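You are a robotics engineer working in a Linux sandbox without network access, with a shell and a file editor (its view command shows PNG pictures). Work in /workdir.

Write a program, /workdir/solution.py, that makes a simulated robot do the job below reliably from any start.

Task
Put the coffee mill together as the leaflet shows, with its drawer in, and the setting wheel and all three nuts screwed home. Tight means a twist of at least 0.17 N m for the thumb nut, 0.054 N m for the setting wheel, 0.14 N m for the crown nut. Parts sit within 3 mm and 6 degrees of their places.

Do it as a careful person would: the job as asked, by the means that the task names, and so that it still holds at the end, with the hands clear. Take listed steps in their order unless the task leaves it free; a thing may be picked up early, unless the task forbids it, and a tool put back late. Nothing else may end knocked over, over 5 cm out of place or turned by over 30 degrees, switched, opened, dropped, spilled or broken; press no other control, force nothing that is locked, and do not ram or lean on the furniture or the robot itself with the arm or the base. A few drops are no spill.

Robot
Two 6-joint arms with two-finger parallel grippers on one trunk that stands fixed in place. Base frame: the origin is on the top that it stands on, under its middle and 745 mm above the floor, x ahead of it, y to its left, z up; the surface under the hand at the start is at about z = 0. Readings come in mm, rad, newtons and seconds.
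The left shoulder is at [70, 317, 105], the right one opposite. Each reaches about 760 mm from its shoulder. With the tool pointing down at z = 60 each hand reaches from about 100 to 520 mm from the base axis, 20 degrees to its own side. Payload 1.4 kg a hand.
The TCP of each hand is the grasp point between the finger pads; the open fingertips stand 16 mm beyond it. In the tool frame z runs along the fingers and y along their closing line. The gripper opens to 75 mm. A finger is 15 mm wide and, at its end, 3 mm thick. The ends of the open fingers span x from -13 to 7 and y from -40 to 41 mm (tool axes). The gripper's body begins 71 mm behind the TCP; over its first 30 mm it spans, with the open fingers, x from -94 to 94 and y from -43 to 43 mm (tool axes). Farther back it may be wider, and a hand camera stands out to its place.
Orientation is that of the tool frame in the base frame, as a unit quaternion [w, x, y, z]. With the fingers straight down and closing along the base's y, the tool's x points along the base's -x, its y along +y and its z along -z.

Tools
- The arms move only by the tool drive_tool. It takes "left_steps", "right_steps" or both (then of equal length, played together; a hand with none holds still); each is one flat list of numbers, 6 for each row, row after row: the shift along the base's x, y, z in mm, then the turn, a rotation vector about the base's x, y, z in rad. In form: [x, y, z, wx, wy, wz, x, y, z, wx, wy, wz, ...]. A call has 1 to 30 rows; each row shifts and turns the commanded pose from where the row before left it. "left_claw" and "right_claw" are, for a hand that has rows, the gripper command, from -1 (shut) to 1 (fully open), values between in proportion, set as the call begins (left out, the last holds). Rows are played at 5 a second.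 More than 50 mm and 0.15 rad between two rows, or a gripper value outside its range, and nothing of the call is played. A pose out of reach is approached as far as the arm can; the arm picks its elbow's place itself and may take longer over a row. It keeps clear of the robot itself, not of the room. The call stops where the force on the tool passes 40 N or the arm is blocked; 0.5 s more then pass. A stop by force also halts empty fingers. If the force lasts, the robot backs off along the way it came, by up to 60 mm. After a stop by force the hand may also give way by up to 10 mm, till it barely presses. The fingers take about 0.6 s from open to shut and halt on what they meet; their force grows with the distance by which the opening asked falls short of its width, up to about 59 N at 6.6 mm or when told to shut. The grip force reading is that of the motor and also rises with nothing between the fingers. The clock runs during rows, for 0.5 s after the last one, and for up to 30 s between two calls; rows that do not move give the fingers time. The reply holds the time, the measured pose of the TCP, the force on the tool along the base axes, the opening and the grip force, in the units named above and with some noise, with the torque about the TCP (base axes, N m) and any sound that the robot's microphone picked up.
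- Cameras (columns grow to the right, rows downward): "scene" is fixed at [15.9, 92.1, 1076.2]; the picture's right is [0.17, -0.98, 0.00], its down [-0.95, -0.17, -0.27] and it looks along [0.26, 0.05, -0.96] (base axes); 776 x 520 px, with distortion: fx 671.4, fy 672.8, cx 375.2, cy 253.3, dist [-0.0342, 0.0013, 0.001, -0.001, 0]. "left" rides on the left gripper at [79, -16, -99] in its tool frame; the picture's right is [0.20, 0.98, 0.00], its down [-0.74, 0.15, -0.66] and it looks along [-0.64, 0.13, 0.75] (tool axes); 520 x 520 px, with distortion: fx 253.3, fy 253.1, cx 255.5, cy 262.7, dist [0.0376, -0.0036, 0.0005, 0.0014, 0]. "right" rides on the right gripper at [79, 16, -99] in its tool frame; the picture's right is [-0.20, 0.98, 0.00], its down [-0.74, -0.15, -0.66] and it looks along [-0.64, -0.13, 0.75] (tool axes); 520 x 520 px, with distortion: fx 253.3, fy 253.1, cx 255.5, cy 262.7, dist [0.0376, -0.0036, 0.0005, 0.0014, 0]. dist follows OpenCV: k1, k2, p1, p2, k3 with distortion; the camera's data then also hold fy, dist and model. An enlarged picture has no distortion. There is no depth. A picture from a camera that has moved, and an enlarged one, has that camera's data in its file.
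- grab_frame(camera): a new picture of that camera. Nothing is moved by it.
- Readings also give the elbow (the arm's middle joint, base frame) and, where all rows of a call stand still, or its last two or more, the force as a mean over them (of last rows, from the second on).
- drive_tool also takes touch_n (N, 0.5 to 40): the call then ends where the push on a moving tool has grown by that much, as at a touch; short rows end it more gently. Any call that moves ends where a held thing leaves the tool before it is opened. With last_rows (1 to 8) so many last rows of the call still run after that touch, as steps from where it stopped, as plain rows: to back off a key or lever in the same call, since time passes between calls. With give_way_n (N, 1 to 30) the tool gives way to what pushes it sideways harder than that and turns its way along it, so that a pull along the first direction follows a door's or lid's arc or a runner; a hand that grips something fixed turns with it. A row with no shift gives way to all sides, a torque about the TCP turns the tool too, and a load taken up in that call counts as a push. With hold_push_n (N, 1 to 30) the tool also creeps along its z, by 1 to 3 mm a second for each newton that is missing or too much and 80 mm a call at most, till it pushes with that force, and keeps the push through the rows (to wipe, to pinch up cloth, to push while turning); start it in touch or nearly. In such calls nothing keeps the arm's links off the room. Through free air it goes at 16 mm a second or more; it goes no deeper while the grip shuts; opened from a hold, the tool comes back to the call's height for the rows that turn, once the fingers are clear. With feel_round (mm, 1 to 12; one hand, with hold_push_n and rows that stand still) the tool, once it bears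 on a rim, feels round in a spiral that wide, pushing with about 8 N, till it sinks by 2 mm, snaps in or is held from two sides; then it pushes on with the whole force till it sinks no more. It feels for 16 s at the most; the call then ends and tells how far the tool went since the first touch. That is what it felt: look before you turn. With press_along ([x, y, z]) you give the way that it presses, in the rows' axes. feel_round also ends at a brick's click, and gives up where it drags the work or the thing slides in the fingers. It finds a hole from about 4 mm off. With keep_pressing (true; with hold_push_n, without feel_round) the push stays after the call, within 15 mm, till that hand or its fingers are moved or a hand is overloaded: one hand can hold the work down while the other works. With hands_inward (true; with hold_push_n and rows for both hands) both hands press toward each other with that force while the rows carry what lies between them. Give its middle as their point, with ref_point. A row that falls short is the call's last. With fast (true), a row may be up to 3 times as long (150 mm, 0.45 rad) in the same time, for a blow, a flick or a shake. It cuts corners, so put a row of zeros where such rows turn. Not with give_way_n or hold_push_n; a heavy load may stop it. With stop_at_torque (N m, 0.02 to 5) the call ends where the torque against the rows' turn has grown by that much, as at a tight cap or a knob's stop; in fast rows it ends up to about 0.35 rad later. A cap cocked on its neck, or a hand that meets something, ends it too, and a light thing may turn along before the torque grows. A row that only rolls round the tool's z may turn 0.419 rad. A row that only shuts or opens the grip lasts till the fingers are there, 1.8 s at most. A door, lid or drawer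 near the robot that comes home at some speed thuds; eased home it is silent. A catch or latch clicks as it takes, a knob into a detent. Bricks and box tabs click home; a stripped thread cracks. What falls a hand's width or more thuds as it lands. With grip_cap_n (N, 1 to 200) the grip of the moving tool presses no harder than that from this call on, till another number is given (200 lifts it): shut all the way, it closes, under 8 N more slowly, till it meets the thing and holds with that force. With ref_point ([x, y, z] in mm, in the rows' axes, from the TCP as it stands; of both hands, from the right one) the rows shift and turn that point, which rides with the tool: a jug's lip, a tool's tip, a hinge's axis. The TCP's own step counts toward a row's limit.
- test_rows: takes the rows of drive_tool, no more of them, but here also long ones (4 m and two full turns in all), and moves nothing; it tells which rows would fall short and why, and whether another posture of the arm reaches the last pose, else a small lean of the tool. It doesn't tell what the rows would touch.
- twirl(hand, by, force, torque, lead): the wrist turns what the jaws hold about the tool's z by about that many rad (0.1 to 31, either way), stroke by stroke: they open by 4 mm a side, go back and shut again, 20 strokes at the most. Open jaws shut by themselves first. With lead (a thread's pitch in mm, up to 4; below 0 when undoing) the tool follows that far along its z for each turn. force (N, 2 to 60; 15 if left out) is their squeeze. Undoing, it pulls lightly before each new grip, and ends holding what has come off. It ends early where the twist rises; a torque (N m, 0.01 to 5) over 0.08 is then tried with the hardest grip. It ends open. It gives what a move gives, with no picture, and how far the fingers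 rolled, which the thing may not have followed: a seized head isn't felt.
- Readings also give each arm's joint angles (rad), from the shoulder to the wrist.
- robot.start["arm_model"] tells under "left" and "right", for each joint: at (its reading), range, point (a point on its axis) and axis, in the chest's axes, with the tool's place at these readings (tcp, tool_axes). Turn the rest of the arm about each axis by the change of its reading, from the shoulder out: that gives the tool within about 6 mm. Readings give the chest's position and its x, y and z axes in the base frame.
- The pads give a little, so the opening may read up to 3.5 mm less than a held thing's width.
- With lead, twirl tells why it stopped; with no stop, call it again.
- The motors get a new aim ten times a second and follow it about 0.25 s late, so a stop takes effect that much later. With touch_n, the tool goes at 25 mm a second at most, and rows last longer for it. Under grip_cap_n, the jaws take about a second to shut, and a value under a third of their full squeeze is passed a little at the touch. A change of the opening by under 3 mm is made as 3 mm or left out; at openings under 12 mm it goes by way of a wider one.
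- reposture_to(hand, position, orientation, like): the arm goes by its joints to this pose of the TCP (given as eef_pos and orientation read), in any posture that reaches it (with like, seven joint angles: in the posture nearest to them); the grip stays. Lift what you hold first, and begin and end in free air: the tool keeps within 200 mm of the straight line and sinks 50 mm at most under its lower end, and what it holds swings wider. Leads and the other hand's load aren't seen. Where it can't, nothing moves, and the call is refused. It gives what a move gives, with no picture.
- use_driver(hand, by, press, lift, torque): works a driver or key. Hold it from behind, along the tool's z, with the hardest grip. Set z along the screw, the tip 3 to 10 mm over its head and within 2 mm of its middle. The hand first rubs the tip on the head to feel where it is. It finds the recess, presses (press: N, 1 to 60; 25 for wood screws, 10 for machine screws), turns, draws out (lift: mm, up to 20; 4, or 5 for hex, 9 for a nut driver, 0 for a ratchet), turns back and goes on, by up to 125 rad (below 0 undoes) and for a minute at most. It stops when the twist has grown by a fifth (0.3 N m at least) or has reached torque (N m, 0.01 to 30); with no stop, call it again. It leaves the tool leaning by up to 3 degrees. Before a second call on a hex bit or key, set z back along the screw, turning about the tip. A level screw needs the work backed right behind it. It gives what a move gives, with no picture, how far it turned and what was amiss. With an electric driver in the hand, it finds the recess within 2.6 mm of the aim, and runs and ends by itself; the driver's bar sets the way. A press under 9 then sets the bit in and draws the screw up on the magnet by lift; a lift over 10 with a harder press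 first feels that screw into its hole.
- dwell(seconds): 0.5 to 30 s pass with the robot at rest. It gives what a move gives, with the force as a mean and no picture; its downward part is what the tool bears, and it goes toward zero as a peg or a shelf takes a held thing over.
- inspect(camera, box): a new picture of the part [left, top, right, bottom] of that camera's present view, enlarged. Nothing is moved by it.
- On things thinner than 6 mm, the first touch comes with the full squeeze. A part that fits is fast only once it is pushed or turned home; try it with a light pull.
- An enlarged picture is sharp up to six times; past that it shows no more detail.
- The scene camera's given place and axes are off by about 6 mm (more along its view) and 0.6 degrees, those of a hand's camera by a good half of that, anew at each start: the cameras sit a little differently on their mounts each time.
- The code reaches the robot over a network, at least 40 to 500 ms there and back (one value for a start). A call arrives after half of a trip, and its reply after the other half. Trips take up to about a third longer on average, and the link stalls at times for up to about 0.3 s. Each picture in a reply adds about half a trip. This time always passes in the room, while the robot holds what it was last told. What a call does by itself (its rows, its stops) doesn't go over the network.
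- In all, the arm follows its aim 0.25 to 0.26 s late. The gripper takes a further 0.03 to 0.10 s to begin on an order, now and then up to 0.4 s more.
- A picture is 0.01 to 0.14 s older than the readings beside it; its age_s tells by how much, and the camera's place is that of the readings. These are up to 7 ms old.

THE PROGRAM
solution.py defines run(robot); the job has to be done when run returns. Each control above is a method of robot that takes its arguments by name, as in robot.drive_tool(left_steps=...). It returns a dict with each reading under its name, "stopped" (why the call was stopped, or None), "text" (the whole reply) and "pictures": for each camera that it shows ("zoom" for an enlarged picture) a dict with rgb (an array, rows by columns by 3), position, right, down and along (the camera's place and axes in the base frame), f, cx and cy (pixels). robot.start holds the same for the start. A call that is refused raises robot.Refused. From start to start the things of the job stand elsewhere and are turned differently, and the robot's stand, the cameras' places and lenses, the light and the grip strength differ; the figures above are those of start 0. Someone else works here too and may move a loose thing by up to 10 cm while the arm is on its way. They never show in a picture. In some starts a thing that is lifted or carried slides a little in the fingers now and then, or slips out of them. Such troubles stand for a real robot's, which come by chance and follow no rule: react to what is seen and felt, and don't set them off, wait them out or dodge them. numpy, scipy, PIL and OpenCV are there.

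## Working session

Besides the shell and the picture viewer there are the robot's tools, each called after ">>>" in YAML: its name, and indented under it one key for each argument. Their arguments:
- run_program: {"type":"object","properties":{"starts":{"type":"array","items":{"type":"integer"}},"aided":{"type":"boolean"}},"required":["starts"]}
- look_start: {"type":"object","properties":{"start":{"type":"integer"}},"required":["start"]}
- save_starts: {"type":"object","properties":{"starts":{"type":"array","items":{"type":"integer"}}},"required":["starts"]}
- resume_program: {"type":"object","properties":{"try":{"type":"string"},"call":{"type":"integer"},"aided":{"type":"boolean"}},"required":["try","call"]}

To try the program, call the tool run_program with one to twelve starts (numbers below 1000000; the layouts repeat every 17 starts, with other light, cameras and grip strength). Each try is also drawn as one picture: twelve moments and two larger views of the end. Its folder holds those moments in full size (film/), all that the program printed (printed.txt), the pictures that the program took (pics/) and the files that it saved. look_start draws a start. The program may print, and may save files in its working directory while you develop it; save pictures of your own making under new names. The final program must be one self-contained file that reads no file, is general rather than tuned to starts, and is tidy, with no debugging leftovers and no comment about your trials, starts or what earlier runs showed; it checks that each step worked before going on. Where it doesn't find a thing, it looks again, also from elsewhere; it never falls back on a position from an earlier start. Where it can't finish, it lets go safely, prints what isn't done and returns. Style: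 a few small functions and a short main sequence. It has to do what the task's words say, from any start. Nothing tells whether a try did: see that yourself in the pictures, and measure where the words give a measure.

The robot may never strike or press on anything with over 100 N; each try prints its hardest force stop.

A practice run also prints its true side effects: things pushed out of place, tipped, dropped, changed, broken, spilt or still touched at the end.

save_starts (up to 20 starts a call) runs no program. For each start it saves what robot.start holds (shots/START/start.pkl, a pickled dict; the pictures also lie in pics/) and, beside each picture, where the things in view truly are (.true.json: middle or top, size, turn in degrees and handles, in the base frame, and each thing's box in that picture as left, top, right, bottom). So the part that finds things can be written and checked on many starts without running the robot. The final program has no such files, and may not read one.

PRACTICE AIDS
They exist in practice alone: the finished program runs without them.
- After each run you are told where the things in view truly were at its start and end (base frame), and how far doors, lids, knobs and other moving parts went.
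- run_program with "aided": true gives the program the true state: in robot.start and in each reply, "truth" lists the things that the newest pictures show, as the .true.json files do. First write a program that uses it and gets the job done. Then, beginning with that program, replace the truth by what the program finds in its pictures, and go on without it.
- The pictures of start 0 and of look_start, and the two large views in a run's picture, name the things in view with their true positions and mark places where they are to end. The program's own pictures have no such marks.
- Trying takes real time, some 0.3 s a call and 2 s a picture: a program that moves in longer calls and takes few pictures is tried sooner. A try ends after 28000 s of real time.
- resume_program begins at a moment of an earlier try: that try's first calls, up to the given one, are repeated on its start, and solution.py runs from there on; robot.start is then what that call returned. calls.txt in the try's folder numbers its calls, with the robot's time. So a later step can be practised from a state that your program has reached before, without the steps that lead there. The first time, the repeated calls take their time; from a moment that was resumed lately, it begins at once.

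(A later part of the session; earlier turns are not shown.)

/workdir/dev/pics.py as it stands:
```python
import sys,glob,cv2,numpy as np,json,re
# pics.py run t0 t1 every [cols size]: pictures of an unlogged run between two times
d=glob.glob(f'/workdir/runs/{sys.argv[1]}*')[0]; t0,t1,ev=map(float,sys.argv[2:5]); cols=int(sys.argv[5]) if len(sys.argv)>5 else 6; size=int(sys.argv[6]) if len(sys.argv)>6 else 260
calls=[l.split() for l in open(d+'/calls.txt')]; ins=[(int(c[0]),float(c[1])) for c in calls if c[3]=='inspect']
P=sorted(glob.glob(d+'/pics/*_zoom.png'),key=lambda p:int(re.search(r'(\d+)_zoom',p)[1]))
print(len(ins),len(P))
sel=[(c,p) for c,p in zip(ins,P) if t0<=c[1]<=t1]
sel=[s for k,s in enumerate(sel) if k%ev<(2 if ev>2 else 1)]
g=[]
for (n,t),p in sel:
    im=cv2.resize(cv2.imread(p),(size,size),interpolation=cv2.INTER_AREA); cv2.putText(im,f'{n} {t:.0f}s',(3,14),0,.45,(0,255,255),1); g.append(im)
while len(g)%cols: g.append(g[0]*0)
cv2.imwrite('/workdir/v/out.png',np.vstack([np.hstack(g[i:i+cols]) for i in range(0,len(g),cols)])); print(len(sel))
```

View /workdir/v/a202.png

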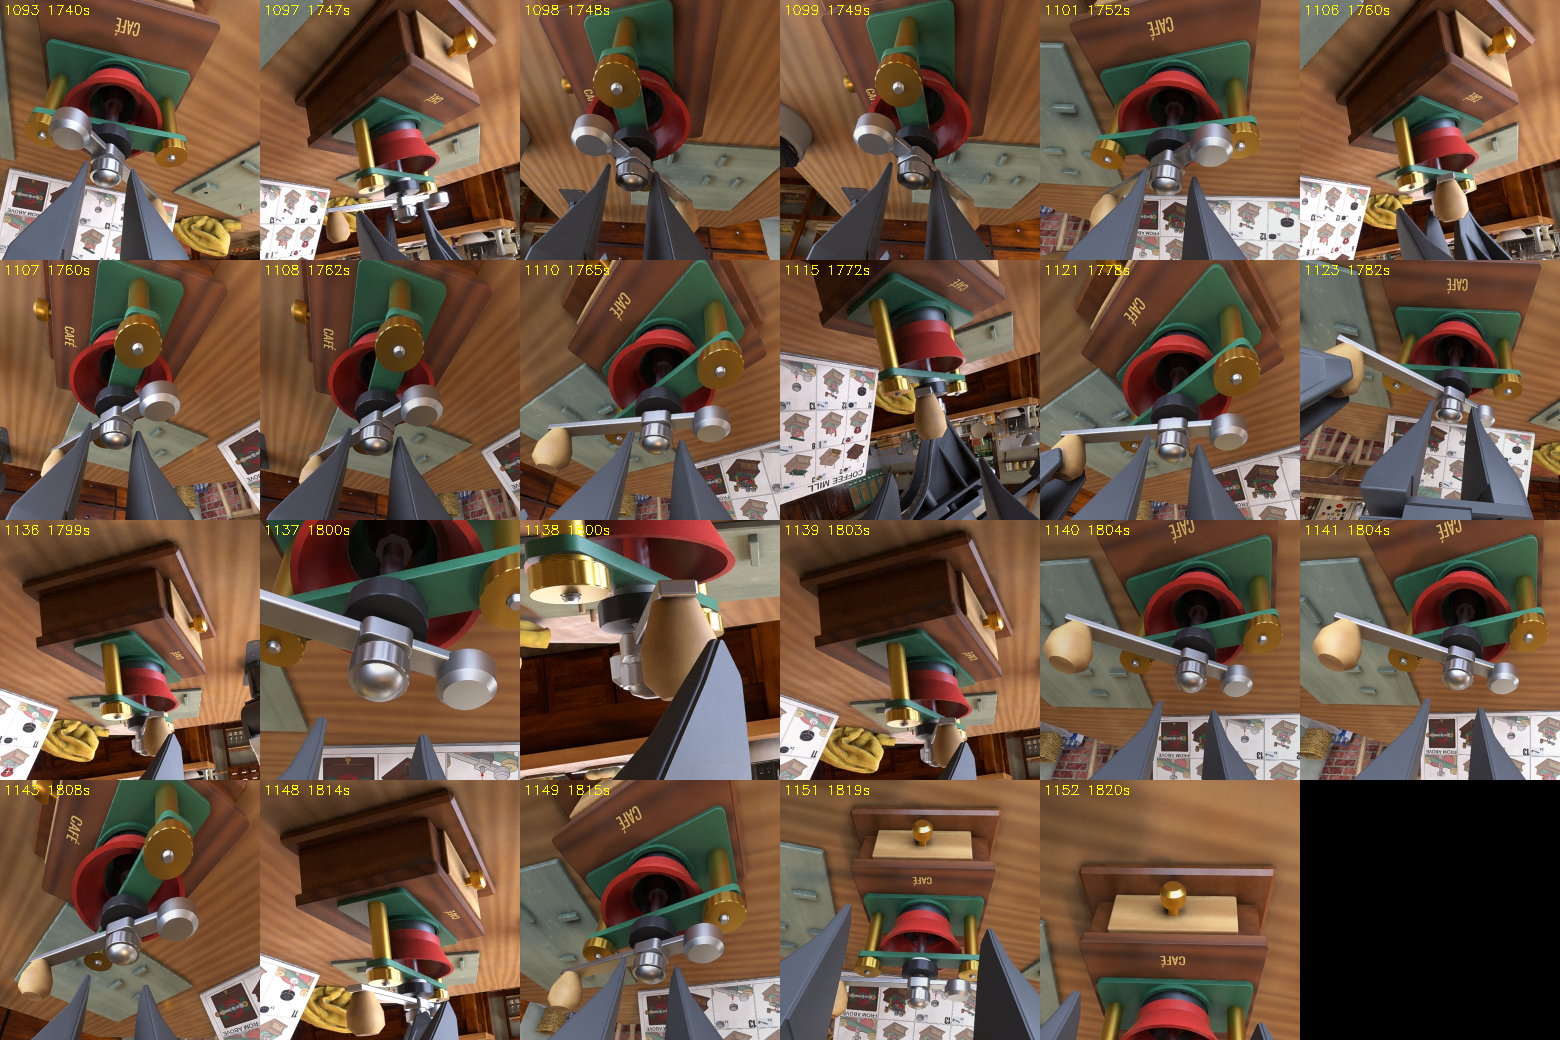

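View /workdir/v/out.png

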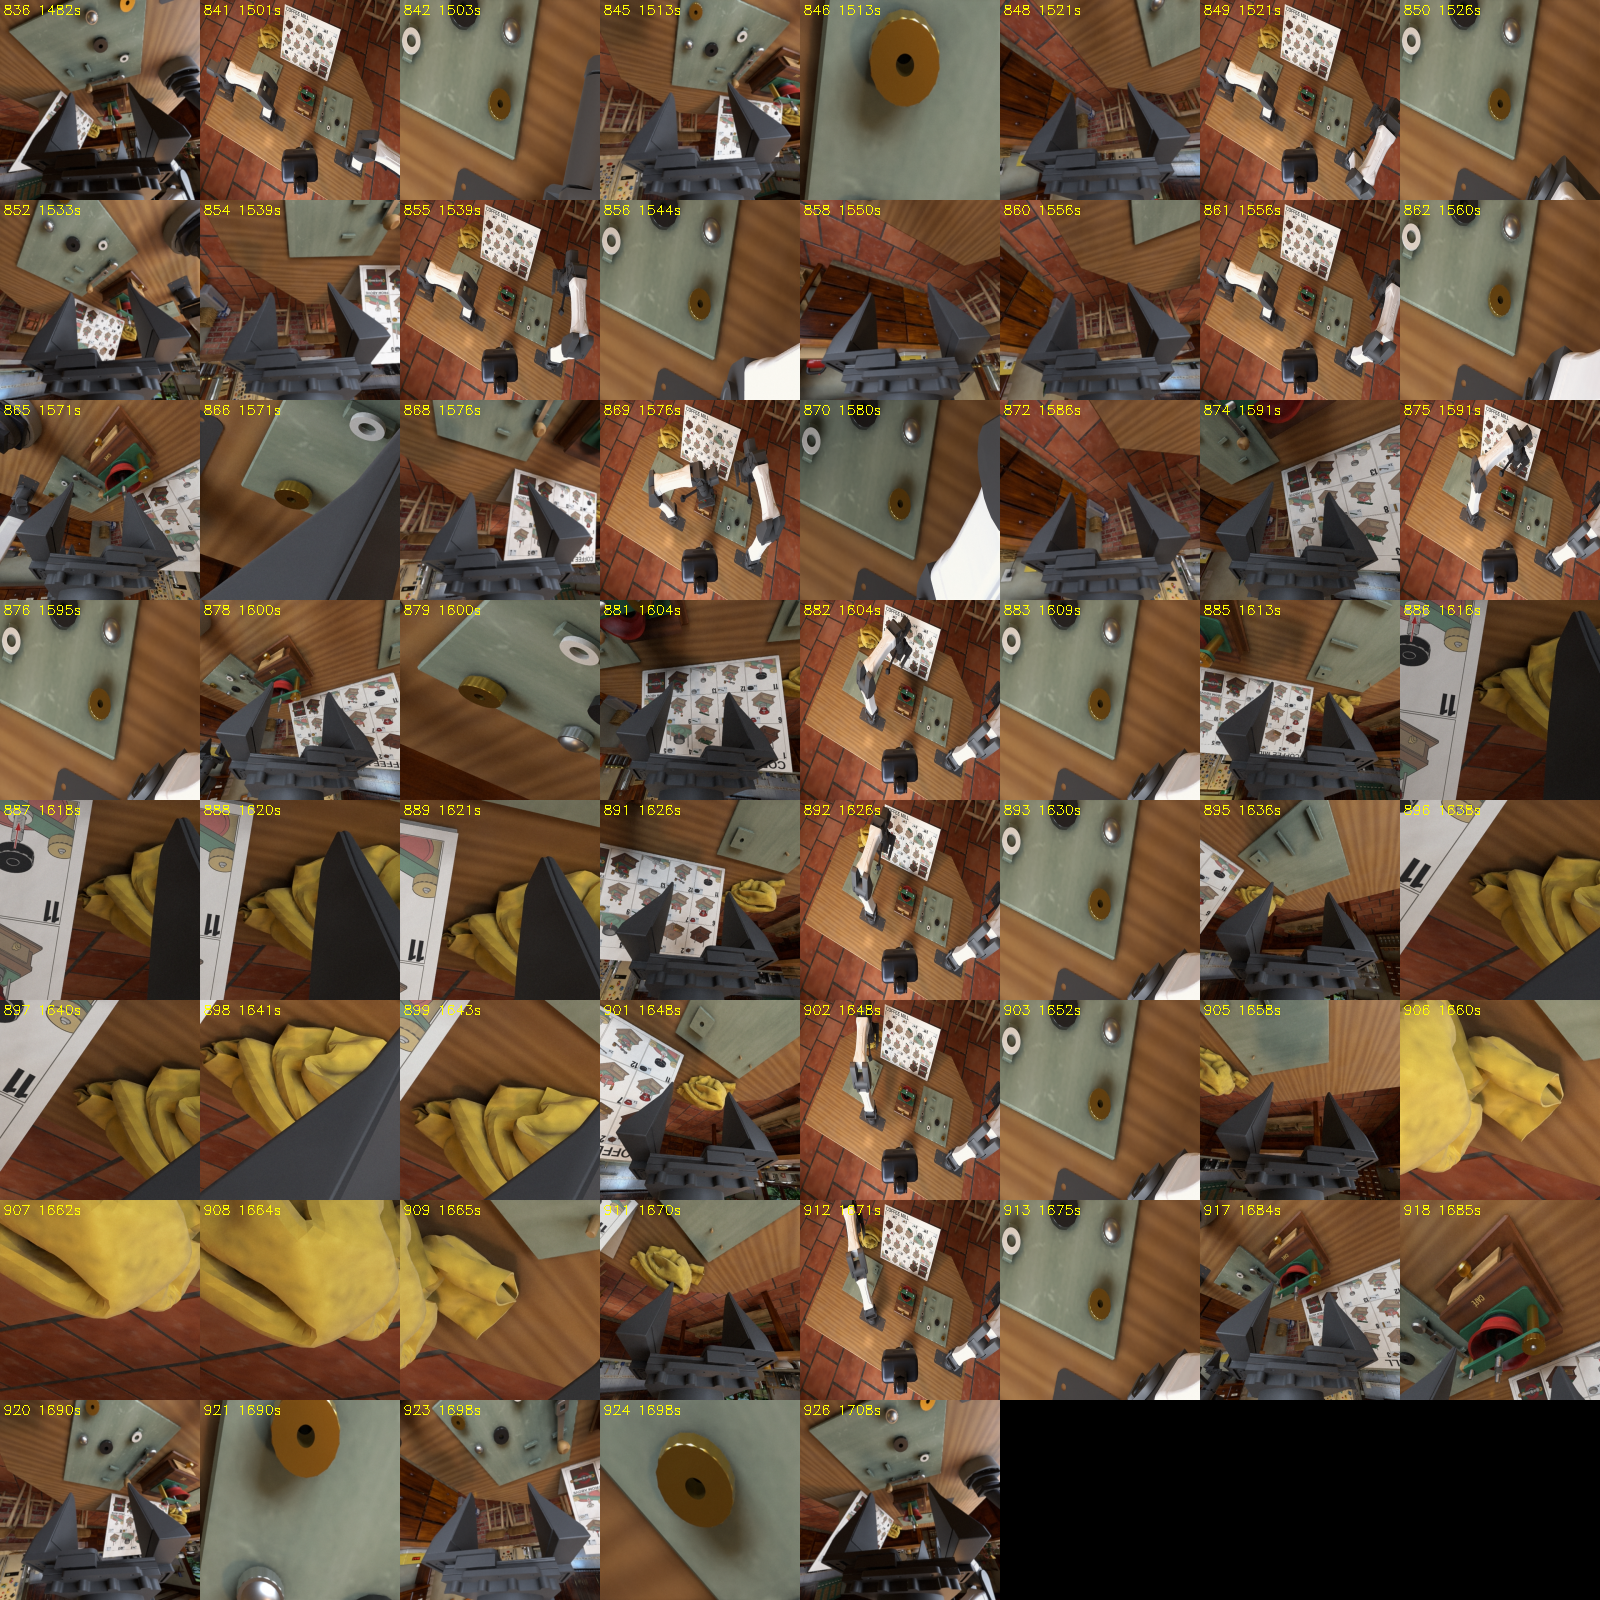

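```bash
cd /workdir && awk '$2>1400 && $2<1485' runs/061_start214/calls.txt | awk '{printf "%s:%s:%s ", $1,$2,substr($4,1,1)}' | cut -c1-3000; echo; python dev/pics.py 061_start214 1405 1482 1 5 320 && cp v/out.png v/a214.png; awk '$2>1600' runs/061_start216/calls.txt | awk '{printf "%s:%s:%s ", $1,$2,substr($4,1,1)}' | cut -c1-5000; python dev/pics.py 061_start216 1560 1900 1 9 180
```

```text
786:1400.9:d 787:1401.9:d 788:1406.8:d 789:1409.2:d 790:1409.3:i 791:1410.6:d 792:1415.6:d 793:1416.8:d 794:1418.0:d 795:1418.8:d 796:1419.8:d 797:1420.8:d 798:1420.9:i 799:1421.0:i 800:1428.5:d 801:1429.8:d 802:1433.7:d 803:1433.8:i 804:1434.8:d 805:1435.5:d 806:1436.3:d 807:1437.1:d 808:1437.9:d 809:1438.7:d 810:1439.5:d 811:1440.3:d 812:1440.4:i 813:1441.4:d 814:1442.2:d 815:1443.0:d 816:1443.8:d 817:1444.5:d 818:1445.7:d 819:1446.9:d 820:1447.7:d 821:1448.9:d 822:1450.1:d 823:1451.2:d 824:1452.2:d 825:1454.2:d 826:1457.8:d 827:1457.9:i 828:1458.1:i 829:1463.4:d 830:1463.5:i 831:1463.7:i 832:1471.5:d 833:1471.5:i 834:1471.7:i 835:1481.8:d 836:1481.9:i 

554 554
12
973:1603.6:d 974:1603.8:i 975:1605.7:d 976:1606.8:d 977:1607.9:d 978:1609.0:d 979:1615.9:d 980:1617.4:d 981:1623.0:d 982:1623.3:i 983:1625.0:d 984:1626.3:d 985:1627.6:d 986:1629.0:d 987:1630.3:d 988:1631.6:d 989:1633.0:d 990:1634.3:d 991:1634.5:i 992:1636.7:d 993:1637.6:d 994:1638.7:d 995:1639.9:d 996:1640.1:i 997:1646.1:d 998:1653.1:d 999:1654.6:d 1000:1654.8:i 1001:1655.6:i 1002:1656.1:i 1003:1656.4:i 1004:1658.3:d 1005:1659.6:d 1006:1660.9:d 1007:1662.2:d 1008:1662.4:i 1009:1662.8:i 1010:1665.1:d 1011:1665.3:i 1012:1665.6:i 1013:1668.0:d 1014:1668.3:i 1015:1668.6:i 1016:1671.0:d 1017:1671.2:i 1018:1671.5:i 1019:1674.1:d 1020:1675.2:d 1021:1675.4:i 1022:1675.7:i 1023:1684.2:d 1024:1684.4:i 1025:1686.0:d 1026:1686.2:i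 1027:1688.4:d 1028:1689.5:d 1029:1690.6:d 1030:1690.8:i 1031:1697.0:d 1032:1702.2:d 1033:1702.3:i 1034:1703.8:d 1035:1705.1:d 1036:1706.5:d 1037:1707.8:d 1038:1709.1:d 1039:1710.4:d 1040:1711.5:d 1041:1712.9:d 1042:1719.8:d 1043:1721.0:d 1044:1728.1:d 1045:1729.5:d 1046:1729.7:i 1047:1730.4:i 1048:1732.0:d 1049:1733.1:d 1050:1736.2:d 1051:1736.4:i 1052:1736.7:i 1053:1755.6:i 1054:1756.6:i 1055:1757.8:i 1056:1758.9:i 1057:1766.6:d 1058:1767.5:d 1059:1767.7:i 1060:1768.1:i 1061:1782.7:d 1062:1783.7:d 1063:1787.7:d 1064:1788.0:i 1065:1788.3:i 1066:1798.6:d 1067:1799.8:d 1068:1803.4:d 1069:1803.6:i 1070:1803.9:i 1071:1825.1:i 1072:1826.1:i 1073:1827.7:i 1074:1828.8:i 1075:1832.5:d 1076:1832.8:i 1077:1833.1:i 1078:1843.5:d 1079:1843.7:i 1080:1844.1:i 1081:1854.6:d 1082:1855.8:d 1083:1859.8:d 1084:1860.0:i 1085:1860.3:i 1086:1880.3:i 1087:1881.2:i 1088:1882.2:i 1089:1883.2:i 1090:1887.1:d 1091:1887.3:i 1092:1887.7:i 1093:1897.8:d 1094:1898.0:i 1095:1898.4:i 1096:1911.4:d 1097:1915.4:d 1098:1915.6:i 1099:1917.3:d 1100:1917.5:i 1101:1919.7:d 1102:1920.7:d 1103:1921.6:d 1104:1922.5:d 1105:1923.4:d 1106:1924.6:d 1107:1925.7:d 1108:1925.9:i 1109:1928.0:d 1110:1929.2:d 1111:1930.3:d 1112:1933.8:d 1113:1934.0:i 1114:1934.4:i 1115:1955.1:i 1116:1956.1:i 1117:1959.7:d 1118:1959.9:i 1119:1960.2:i 1120:1970.1:i 1121:1980.1:d 1122:1980.3:i 1123:1980.7:i 1124:1991.2:d 1125:1992.3:d 1126:1996.1:d 1127:1996.4:i 1128:1996.7:i 1129:2019.3:i 1130:2020.3:i 1131:2021.8:i 1132:2023.0:i 1133:2027.1:d 1134:2027.3:i 1135:2027.6:i 1136:2038.3:d 1137:2038.6:i 1138:2038.9:i 1139:2049.0:d 1140:2050.1:d 1141:2053.8:d 1142:2054.1:i 1143:2054.4:i 1144:2077.6:i 1145:2078.7:i 1146:2079.8:i 1147:2081.1:i 1148:2085.3:d 1149:2085.5:i 1150:2085.8:i 1151:2096.6:d 1152:2096.9:i 1153:2097.2:i 1154:2107.9:d 1155:2109.1:d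 1156:2116.0:d 1157:2119.5:d 1158:2124.4:d 
513 513
58
```

View /workdir/v/a214.png

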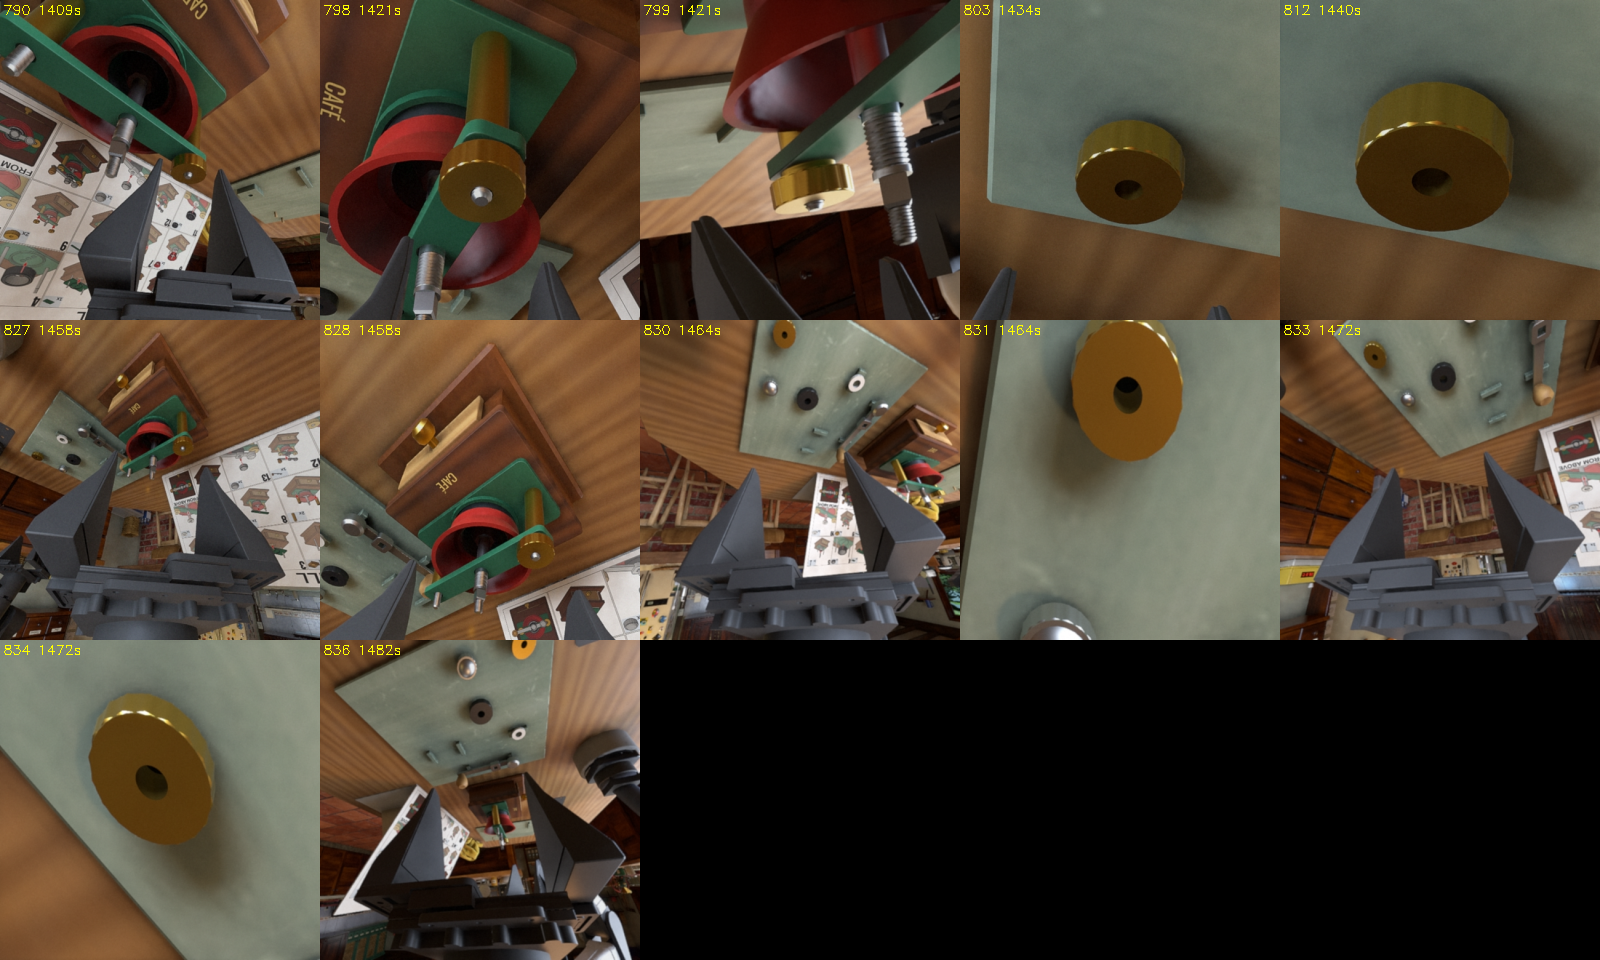

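View /workdir/v/out.png

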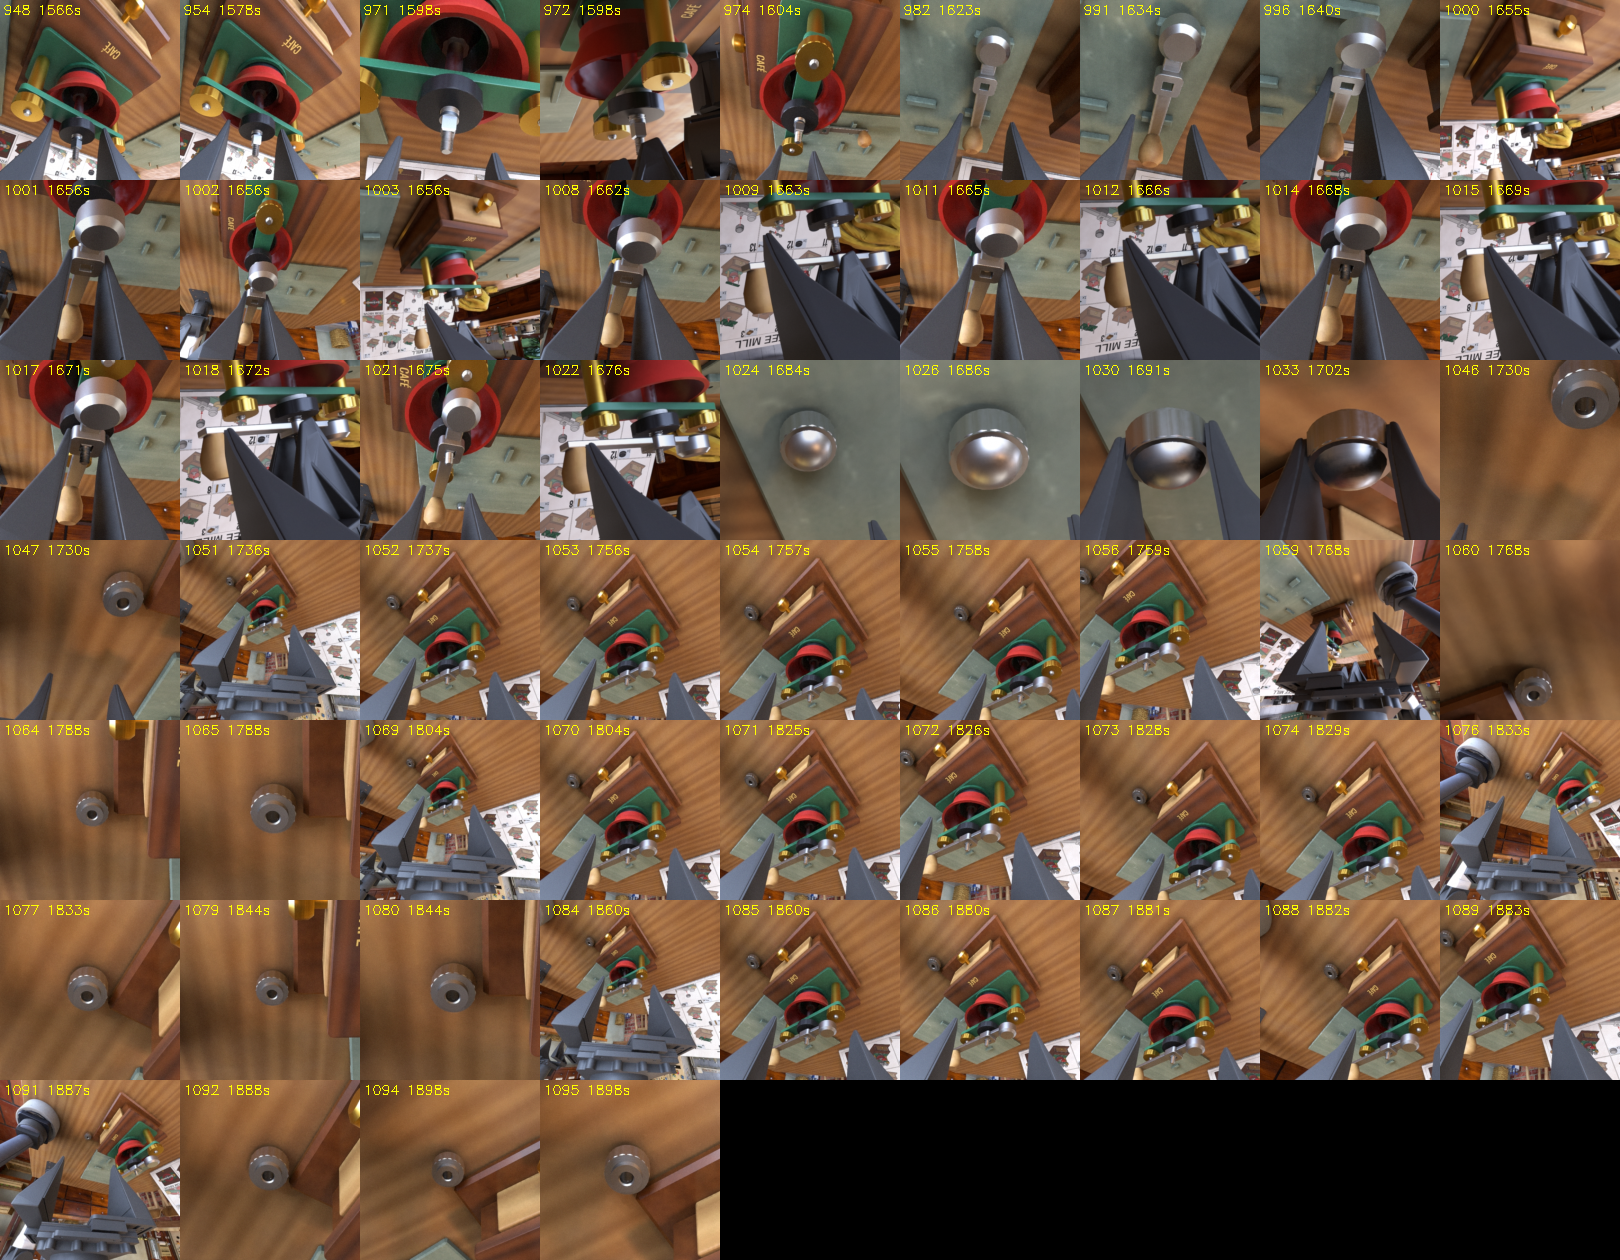

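```bash
cd /workdir && cat src/d_arm.py
```

```text
# ---------------------------------------------------------------- the robot

JOINTS = [0, 1, 3, 4, 5, 6]
DOWN = (0, 0, -1)
FULL_OPENING = 75
# How far back and out a hand can lean near the table (degrees).
LEANS = -46, 51
# How far an arm swings to its own side to make room, and to be out of the way altogether (degrees).
ASIDE, PARKED = 30, 95
# How far the middles of the arms are to keep from each other, and the least that will do.
ROOM, TIGHT = 135, 113
# A joint rests short of its aim by its friction. Backing each joint off by this much and coming back always leaves
# it short on the same side, so that small corrections are followed.
BACK_OFF = np.radians([1.0, 1.5, 1.5, 1.6, 1.5, 1.5])


class Trouble(Exception):
    """A step didn't work."""


class Lost(Trouble):
    """A thing wasn't seen anywhere on the table."""


class Link:
    """The robot with its latest readings."""

    def __init__(self, robot):
        self.robot, self.readings = robot, robot.start

    def drive(self, **arguments):
        try:
            self.readings = self.robot.drive_tool(**arguments)
        except self.robot.Refused as refusal:
            raise Trouble(f"a move was refused ({refusal})") from None
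        return self.readings["stopped"]


class Arm:
    """An arm's kinematics and moves. Poses and joints are the true ones, as far as `offsets` and `base` tell."""

    def __init__(self, link, side):
        self.link, self.side = link, side
        model, chest = link.readings["arm_model"][side], np.array(link.readings["chest position"])
        self.rest, self.limits, points, axes = (np.array(model[key])[JOINTS] for key in ("at", "range", "point", "axis"))
        self.foot = points[0, :2] + chest[:2]
        lift = chest - [*self.foot, 0]
        self.points, self.axes = points + lift, axes / norm(axes)[:, None]
        self.tool = frame(model["tool_axes"], model["tcp"] + lift)
        self.offsets, self.base = np.zeros(6), at(*self.foot)
        self.aimed = self.joints()

    def reading(self, name):
        return np.array(self.link.readings[f"{self.side}_{name}"])

    def chain(self, joints, base=None):
        """The tool's pose, the joints' axes and a point on each."""
        pose, axes, points = self.base if base is None else base, [], []
        for axis, point, angle in zip(self.axes, self.points, joints - self.rest):
            axes.append(pose[:3, :3] @ axis)
            points.append(apply(pose, point))
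            step = turn(axis * angle)
            step[:3, 3] = point - step[:3, :3] @ point
            pose = pose @ step
        return pose @ self.tool, np.array(axes), np.array(points)

    def forward(self, joints, base=None):
        """The tool's pose and how it moves with each joint."""
        pose, axes, points = self.chain(joints, base)
        return pose, np.vstack([np.cross(axes, pose[:3, 3] - points).T, axes.T])

    def skeleton(self, joints):
        """The centres of balls, about 55 mm in radius, that hold the arm and its hand."""
        pose, _, points = self.chain(joints)
        hand = [(-5, 0, -20), (-44, 0, -80), (-44, 0, -150), (20, 0, -90), (75, 0, -105)]
        return np.vstack([*np.linspace(points[1:3], points[2:4], 5), points[4], apply(pose, hand)])

    def solve(self, pose, joints=None, margin=0.03):
        """The joints that give a pose and keep a margin from their limits, or None."""
        if joints is None:
            bearing = self.bearing(pose)
            swing, spin = self.axes[0, 2] * np.radians([bearing, wrap(bearing - heading_of(pose))])
            joints = np.array([swing, 0.3, 1.5, 1.2, 1.57, spin])
        weights = np.array([1, 1, 1, 200, 200, 200])
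        for _ in range(30):
            reached, slopes = self.forward(joints)
            miss, slopes = gap(reached, pose) * weights, slopes * weights[:, None]
            if abs(miss).max() < 0.02:
                room = np.minimum(joints - self.offsets - self.limits[:, 0], self.limits[:, 1] - joints + self.offsets)
                return joints if room.min() > margin and joints[2] > 0.25 else None
            step = np.linalg.solve(slopes.T @ slopes + 20 * np.eye(6), slopes.T @ miss)
            joints = joints + step * min(1, 0.5 / abs(step).max())
        return None

    def bearing(self, pose):
        return np.degrees(np.arctan2(*(pose[:2, 3] - self.foot)[::-1]))

    def distance(self, pose):
        return norm(pose[:2, 3] - self.foot)

    def spin(self, pose):
        return abs(wrap(heading_of(pose) - self.bearing(pose)))

    def stand(self, swing):
        """The tool's pose with the arm swung to its own side."""
        return at(*self.foot, 0, np.sign(self.foot[1]) * swing) @ pointing(240, 0, 175, 0, 20)

    def reaches(self, *poses):
        """Whether the arm can take the poses with its camera clear of its foot."""
        cameras = [pose @ at(100, 0, -95) for pose in poses]
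        return (all(self.distance(camera) > 85 or camera[2, 3] > 190 for camera in cameras)
                and all(self.spin(pose) < 105 and 140 < self.distance(pose) < 620 for pose in poses)
                and all(self.solve(pose, margin=0.06) is not None for pose in poses))

    def gets_down_to(self, pose, above):
        """Whether the arm can come down onto a pose from so far above it, clear of the trunk and not behind it."""
        if not self.reaches(pose, at(z=above) @ pose):
            return False
        x, y, _ = self.skeleton(self.solve(pose)).T
        return np.hypot(x, y).min() > 80 and not any((x < 0) & (abs(y) < 200))

    def joints(self):
        pose = at(*self.reading("eef_pos"))
        pose[:3, :3] = Rotation.from_quat(np.roll(self.reading("orientation"), -1)).as_matrix()
        rough = self.reading("joint angles")[JOINTS]
        reached, slopes = self.forward(rough, at(*self.foot))
        slopes, miss = np.vstack([slopes[:3] / 0.1, np.eye(6) / 0.001]), np.r_[gap(reached, pose)[:3] / 0.1, np.zeros(6)]
        return rough + np.linalg.lstsq(slopes, miss, rcond=None)[0] + self.offsets

    def pose(self):
        return self.forward(self.joints())[0]

    def as_read(self, joints):
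        return self.forward(joints - self.offsets, at(*self.foot))[0]

    def opening(self):
        return float(self.reading("grip_width"))

    def follow(self, waypoints, stride=45, fast=False, opening=None, onward=False, **options):
        """Goes through joint waypoints, from where it is or onward from its last aim. Returns why it was stopped, or None."""
        joints = self.aimed if onward else self.joints()
        poses, most = [self.as_read(joints)], 0.42 if fast else 0.14
        for waypoint in waypoints:
            for count in range(1, 200):
                leg = [self.as_read(between) for between in np.linspace(joints, waypoint, count + 1)]
                rows = np.array([gap(*pair) for pair in zip(leg, leg[1:])])
                if norm(rows[:, :3]).max() <= stride and norm(rows[:, 3:]).max() <= most:
                    break
            poses, joints = poses + leg[1:], waypoint
        rows = np.array([gap(*pair) for pair in zip(poses, poses[1:])])
        if opening is not None:
            options[f"{self.side}_claw"] = float(np.clip(2 * opening / FULL_OPENING - 1, -1, 1))
        if fast:
            options["fast"] = True
        for first in range(0, len(rows), 30):
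            if stopped := self.link.drive(**{f"{self.side}_steps": rows[first:first + 30].ravel().tolist()}, **options):
                self.aimed = self.joints()
                return stopped
        self.aimed = joints
        return None

    def path(self, *poses):
        """The joint waypoints of poses that follow on one another."""
        waypoints = [self.joints()]
        for pose in poses:
            waypoints.append(self.solve(pose, waypoints[-1], margin=-0.02))
            if waypoints[-1] is None:
                raise Trouble(f"the {self.side} hand doesn't reach")
        return waypoints[1:]

    def backed_off(self, joints, way=DOWN):
        """Waypoints that come onto the joints as they would when the tool goes a way."""
        rates = np.linalg.solve(self.forward(joints)[1], np.r_[way, 0, 0, 0])
        back = np.clip(joints + np.where(rates > 3e-4, -1, 1) * BACK_OFF, *(self.limits.T + self.offsets))
        return [back, back, joints]

    def aim(self, pose, way=DOWN, tolerance=1.0, tip=np.eye(4)):
        """Comes onto a pose, again and again, till a tip in the tool's frame is right to a tolerance across a way."""
        for gain in (1, 0.7, 0.5, 0.4, 0.4, 0.4, 0.4, 0.4):
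            start = self.pose()
            self.follow(self.backed_off(self.path(nudge(start, gain * gap(start, pose)))[0], way))
            miss = gap(pose @ tip, self.pose() @ tip)[:3]
            if norm(np.cross(miss, way)) < tolerance and abs(miss @ way) < 3:
                break

    def glide(self, pose, **options):
        """Goes straight to a pose."""
        start = self.pose()
        step = gap(start, pose)
        count = int(max(norm(step[:3]) / 20, norm(step[3:]) / 0.14)) + 1
        return self.follow(self.path(*[nudge(start, step * (k + 1) / count) for k in range(count)]), **options)

    def land(self, pose, force=np.inf):
        """Comes down onto a pose, with more pushes where the joints stick short of it, up to a force."""
        for _ in range(4):
            miss = gap(pose, self.pose())
            if (miss[2] > 0.7 or norm(miss[:2]) > 2) and self.reading("force")[2] < force:
                self.glide(pose)

    def shift(self, x=0, y=0, z=0, **options):
        return self.glide(at(x, y, z) @ self.pose(), **options)

    def raised(self, joints, lift):
        """The joints for the tool lifted by so much; it leans and draws in where it has to."""
        pose = self.forward(joints)[0]
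        outward = at(yaw=self.bearing(pose))[:3, :3]
        for lean in range(0, 45, 3):
            inward = min(lean / 30, 1) * (np.clip(self.distance(pose), 150, 440) - self.distance(pose))
            lifted = nudge(pose, np.r_[outward @ [inward, 0, lift], outward @ [0, np.radians(-lean), 0]])
            if (found := self.solve(lifted, joints, margin=0.05)) is not None:
                return found
        return joints

    def over(self, pose, lift):
        """A pose lifted by so much, as the arm can."""
        joints = self.solve(pose, margin=-0.2)
        if joints is None:
            raise Trouble(f"the {self.side} hand doesn't reach")
        return self.forward(self.raised(joints, lift))[0]

    def rise(self, lift):
        self.follow([self.raised(self.joints(), height) for height in np.linspace(0, lift, int(lift / 25) + 2)[1:]])

    def route(self, pose, relief, load=np.zeros((0, 3)), way=DOWN):
        """The waypoints to a pose, as low as the things in the way allow; load holds the points of a held part."""
        start, end = self.joints(), self.solve(pose, margin=0.0)
        if end is None:
            raise Trouble(f"the {self.side} hand doesn't reach")
        steps = np.linspace(start, end, int(abs((end - start) * [14, 10, 10, 6, 6, 5]).max()) + 2)
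        outline, poses = np.vstack([hand_points(self.opening()), load]), [self.forward(joints)[0] for joints in steps]
        heights = np.array([pose[2, 3] + max(relief.depth(apply(pose, outline)) + 25, 0) for pose in poses])
        for order in (heights, heights[::-1]):
            order[1:] = np.maximum(order[1:], order[:-1])
        waypoints = [self.raised(joints, height - pose[2, 3]) for joints, pose, height in zip(steps, poses, heights)]
        return waypoints + self.backed_off(end, way)

    def travel(self, waypoints, **options):
        stopped = self.follow(waypoints, **options)
        if stopped or norm(gap(self.pose(), self.forward(self.aimed)[0])[:3]) > 35:
            raise Trouble(f"the {self.side} hand was stopped: {stopped or 'it fell short'}")

    def grip(self, opening, **options):
        self.follow([self.joints()], opening=opening, **options)
        return self.opening()

    def meshes(self):
        pose = self.pose()
        return [fingers(self.opening()).moved(pose), PALM.moved(pose)]


class Camera:
    """A camera on an arm, or a fixed one. `mount` corrects its given pose."""

    def __init__(self, link, name, arm=None):
        self.link, self.name, self.arm = link, name, arm
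        self.picture = link.readings["pictures"][name]
        self.given = inv(self.carrier()) @ self.pose_of(self.picture)
        self.mount = np.eye(4)

    @staticmethod
    def pose_of(picture):
        return frame([picture[axis] for axis in ("right", "down", "along")], picture["position"])

    def carrier(self):
        return self.arm.pose() if self.arm else np.eye(4)

    def pose(self):
        return self.carrier() @ self.given @ self.mount

    def look(self, points=None, margin=10, least=0):
        """An enlarged picture of the points and so many mm round them, or of the whole view."""
        size = np.array(self.picture["rgb"].shape[1::-1])
        middle, half = size / 2, size / 2
        if points is not None:
            local = apply(inv(self.pose()), points)
            local[:, 2] = np.maximum(local[:, 2], 20)
            pixels = self.picture["f"] * local[:, :2] / local[:, 2:] + [self.picture["cx"], self.picture["cy"]]
            low, high = np.clip([pixels.min(0), pixels.max(0)], 0, size)
            scale = self.picture["f"] / local[:, 2].mean()
            needed = np.maximum((high - low) / 2 + margin * scale, least / 2 * scale)
            half = half * np.clip((needed / half).max(), 1 / 6, 1)
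            middle = np.clip((low + high) / 2, half, size - half)
        return self.enlarge(middle, half)

    def enlarge(self, middle, half):
        picture = self.link.robot.inspect(camera=self.name, box=[*map(float, middle - half), *map(float, middle + half)])
        return View(picture["pictures"]["zoom"], self.pose())
```

```bash
cd /workdir && python dev/pics.py 061_start216 1900 1990 1 5 320; sed -n 28,56p src/b_models.py; grep -n "def lean_of" -A8 src/a_geometry.py; grep -n "class Relief" -A32 src/*.py | cut -d- -f3- | head -50; grep -n "def hand_points" -A10 src/b_models.py
```

```text
513 513
12
                    (26.6, 0), (30.2, 0), sides=40),
    "pillar": tube(3.5, 7, 50.7, 24),
    "bridge": block(-60.8, 60.8, -9.8, 9.8, 0, 6, 4.4) + hole(3.7, 6, -50) + hole(3.7, 6, 50) + hole(5.6, 6),
    "nut": lathe((3.3, 0), (8, 0), (8, 3), (12.5, 3), (12.5, 12), (3.3, 12), (3.3, 0), (8, 0)),
    "washer": tube(5.5, 11, 4),
    "wheel": tube(5.4, 17, 10),
    "crank": block(-9.9, 9.9, -9.9, 9.9, 0, 8.8, 3.8) + block(9, 85, -5.5, 5.5, 0, 4.9) + block(-30, -9, -5.5, 5.5, 0, 4.9)
    + hole(5.6, 8.8, sides=4).moved(at(yaw=45)) + lathe((0, 0), (12, 0), (12, 11), (9, 14), (0, 14), x=-35.7)
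    + lathe((7, 4), (7, 4.9), (12, 20), (12.1, 29.8), (7, 36), (0, 36), x=76.2, sides=24),
    "crown": lathe((0, 0), (7.5, 0), (7.5, 3), (11, 3), (11, 12), (9.3, 12), (8.5, 14), (6.8, 15.6), (4, 16.7), (0, 17)),
    "board": block(-120, 120, -135, 135, 0, 8, bevel=1.5),
}

# The things' colours, as View.tints gives them.
TINTS = {"box": (0.48, -0.31, 4), "drawer": (0.3, -0.43, 4.6), "seat": (-0.47, -0.27, 4.4), "ring": (0, -0.03, 4.3),
         "spindle": (0.03, 0, 4.6), "hopper": (1.1, -0.06, 4.25), "pillar": (0.27, -0.9, 4.25),
         "bridge": (-0.47, -0.25, 4.35), "nut": (0.38, -0.98, 4.1), "washer": (0.03, 0, 5.4), "wheel": (0.1, -0.05, 3.75),
         "crank": (0.12, -0.1, 4.65), "crown": (0.05, -0.04, 4.65), "board": (0, -0.15, 4.5)}
# The turn after which a thing looks the same; round things are tried in steps of ROUND.
SYMMETRY, ROUND = {"box": 360, "drawer": 360, "crank": 360, "seat": 180, "bridge": 180, "board": 180}, 30
# How parts come to lie when they fall over.
TUMBLES = {"ring": [pitch(90), pitch(180)], "spindle": [pitch(98)], "pillar": [pitch(90)], "nut": [pitch(90), pitch(180)],
           "wheel": [pitch(90)], "crank": [roll(90), roll(-90)], "crown": [pitch(90), pitch(160)]}
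# The stretch of the table that the hands can search, along x and y.
TABLE = (110, 640), (-680, 720)

# Sections of a finger: z in the tool frame, its span along x, and its faces' distances from the opening.
FINGER = [(-55, -64.2, 9.3, 3.75, 23.2), (-40, -54.7, 9.2, 2.85, 17.3), (-22, -37.2, 9.1, 1.4, 9.75),
          (-8, -24.8, 8.2, 0.55, 5.55), (4, -13.7, 7.9, -0.1, 3.95), (14.5, -4.1, 7.3, -0.05, 2.05),
89:def lean_of(tool):
90-    return np.degrees(np.arctan2(-tool[2, 0], -tool[2, 2]))
91-
92-
93-def tilt_of(pose):
94-    return np.degrees(np.arccos(np.clip(pose[2, 2], -1, 1)))
95-
96-
97-def wrap(angle, period=360):
src/b_models.py:75:class Relief:
    """How high things stand on the table, each widened by a margin."""

    CELL, CELLS = 3, 640

    def __init__(self, meshes, margin):
        quads = np.vstack([mesh.points[mesh.quads] for mesh in meshes])
        heights = np.zeros((self.CELLS, self.CELLS), np.float32)
        for quad in quads[np.argsort(quads[..., 2].max(1))]:
            cv2.fillConvexPoly(heights, self.cells(quad), quad[:, 2].max())
        size = 2 * round(margin / self.CELL) + 1
        self.heights = cv2.dilate(heights, cv2.getStructuringElement(cv2.MORPH_ELLIPSE, (size, size)))

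    def cells(self, points):
        return np.clip(np.rint(points[:, :2] / self.CELL + self.CELLS / 2), 0, self.CELLS - 1).astype(np.int32)

    def under(self, points):
        return self.heights[tuple(self.cells(points).T[::-1])]

    def depth(self, points):
        """How deep the deepest of the points lies in the things."""
        return (self.under(points) - points[:, 2]).max()
68:def hand_points(opening):
69-    """Points on the side of the hand that faces the work: on its fingers, and a little before its body and its camera."""
70-    body = [(x, y, -63) for x in range(-94, 40, 22) for y in (-44, -22, 0, 22, 44)]
71-    camera = [(x, y, z) for x, z in ((55, -72), (75, -67), (95, -80), (110, -102)) for y in (-35, -12, 12, 35)]
72-    return np.vstack([fingers(opening).points, body, camera])
73-
74-
75-class Relief:
76-    """How high things stand on the table, each widened by a margin."""
77-
78-    CELL, CELLS = 3, 640
```

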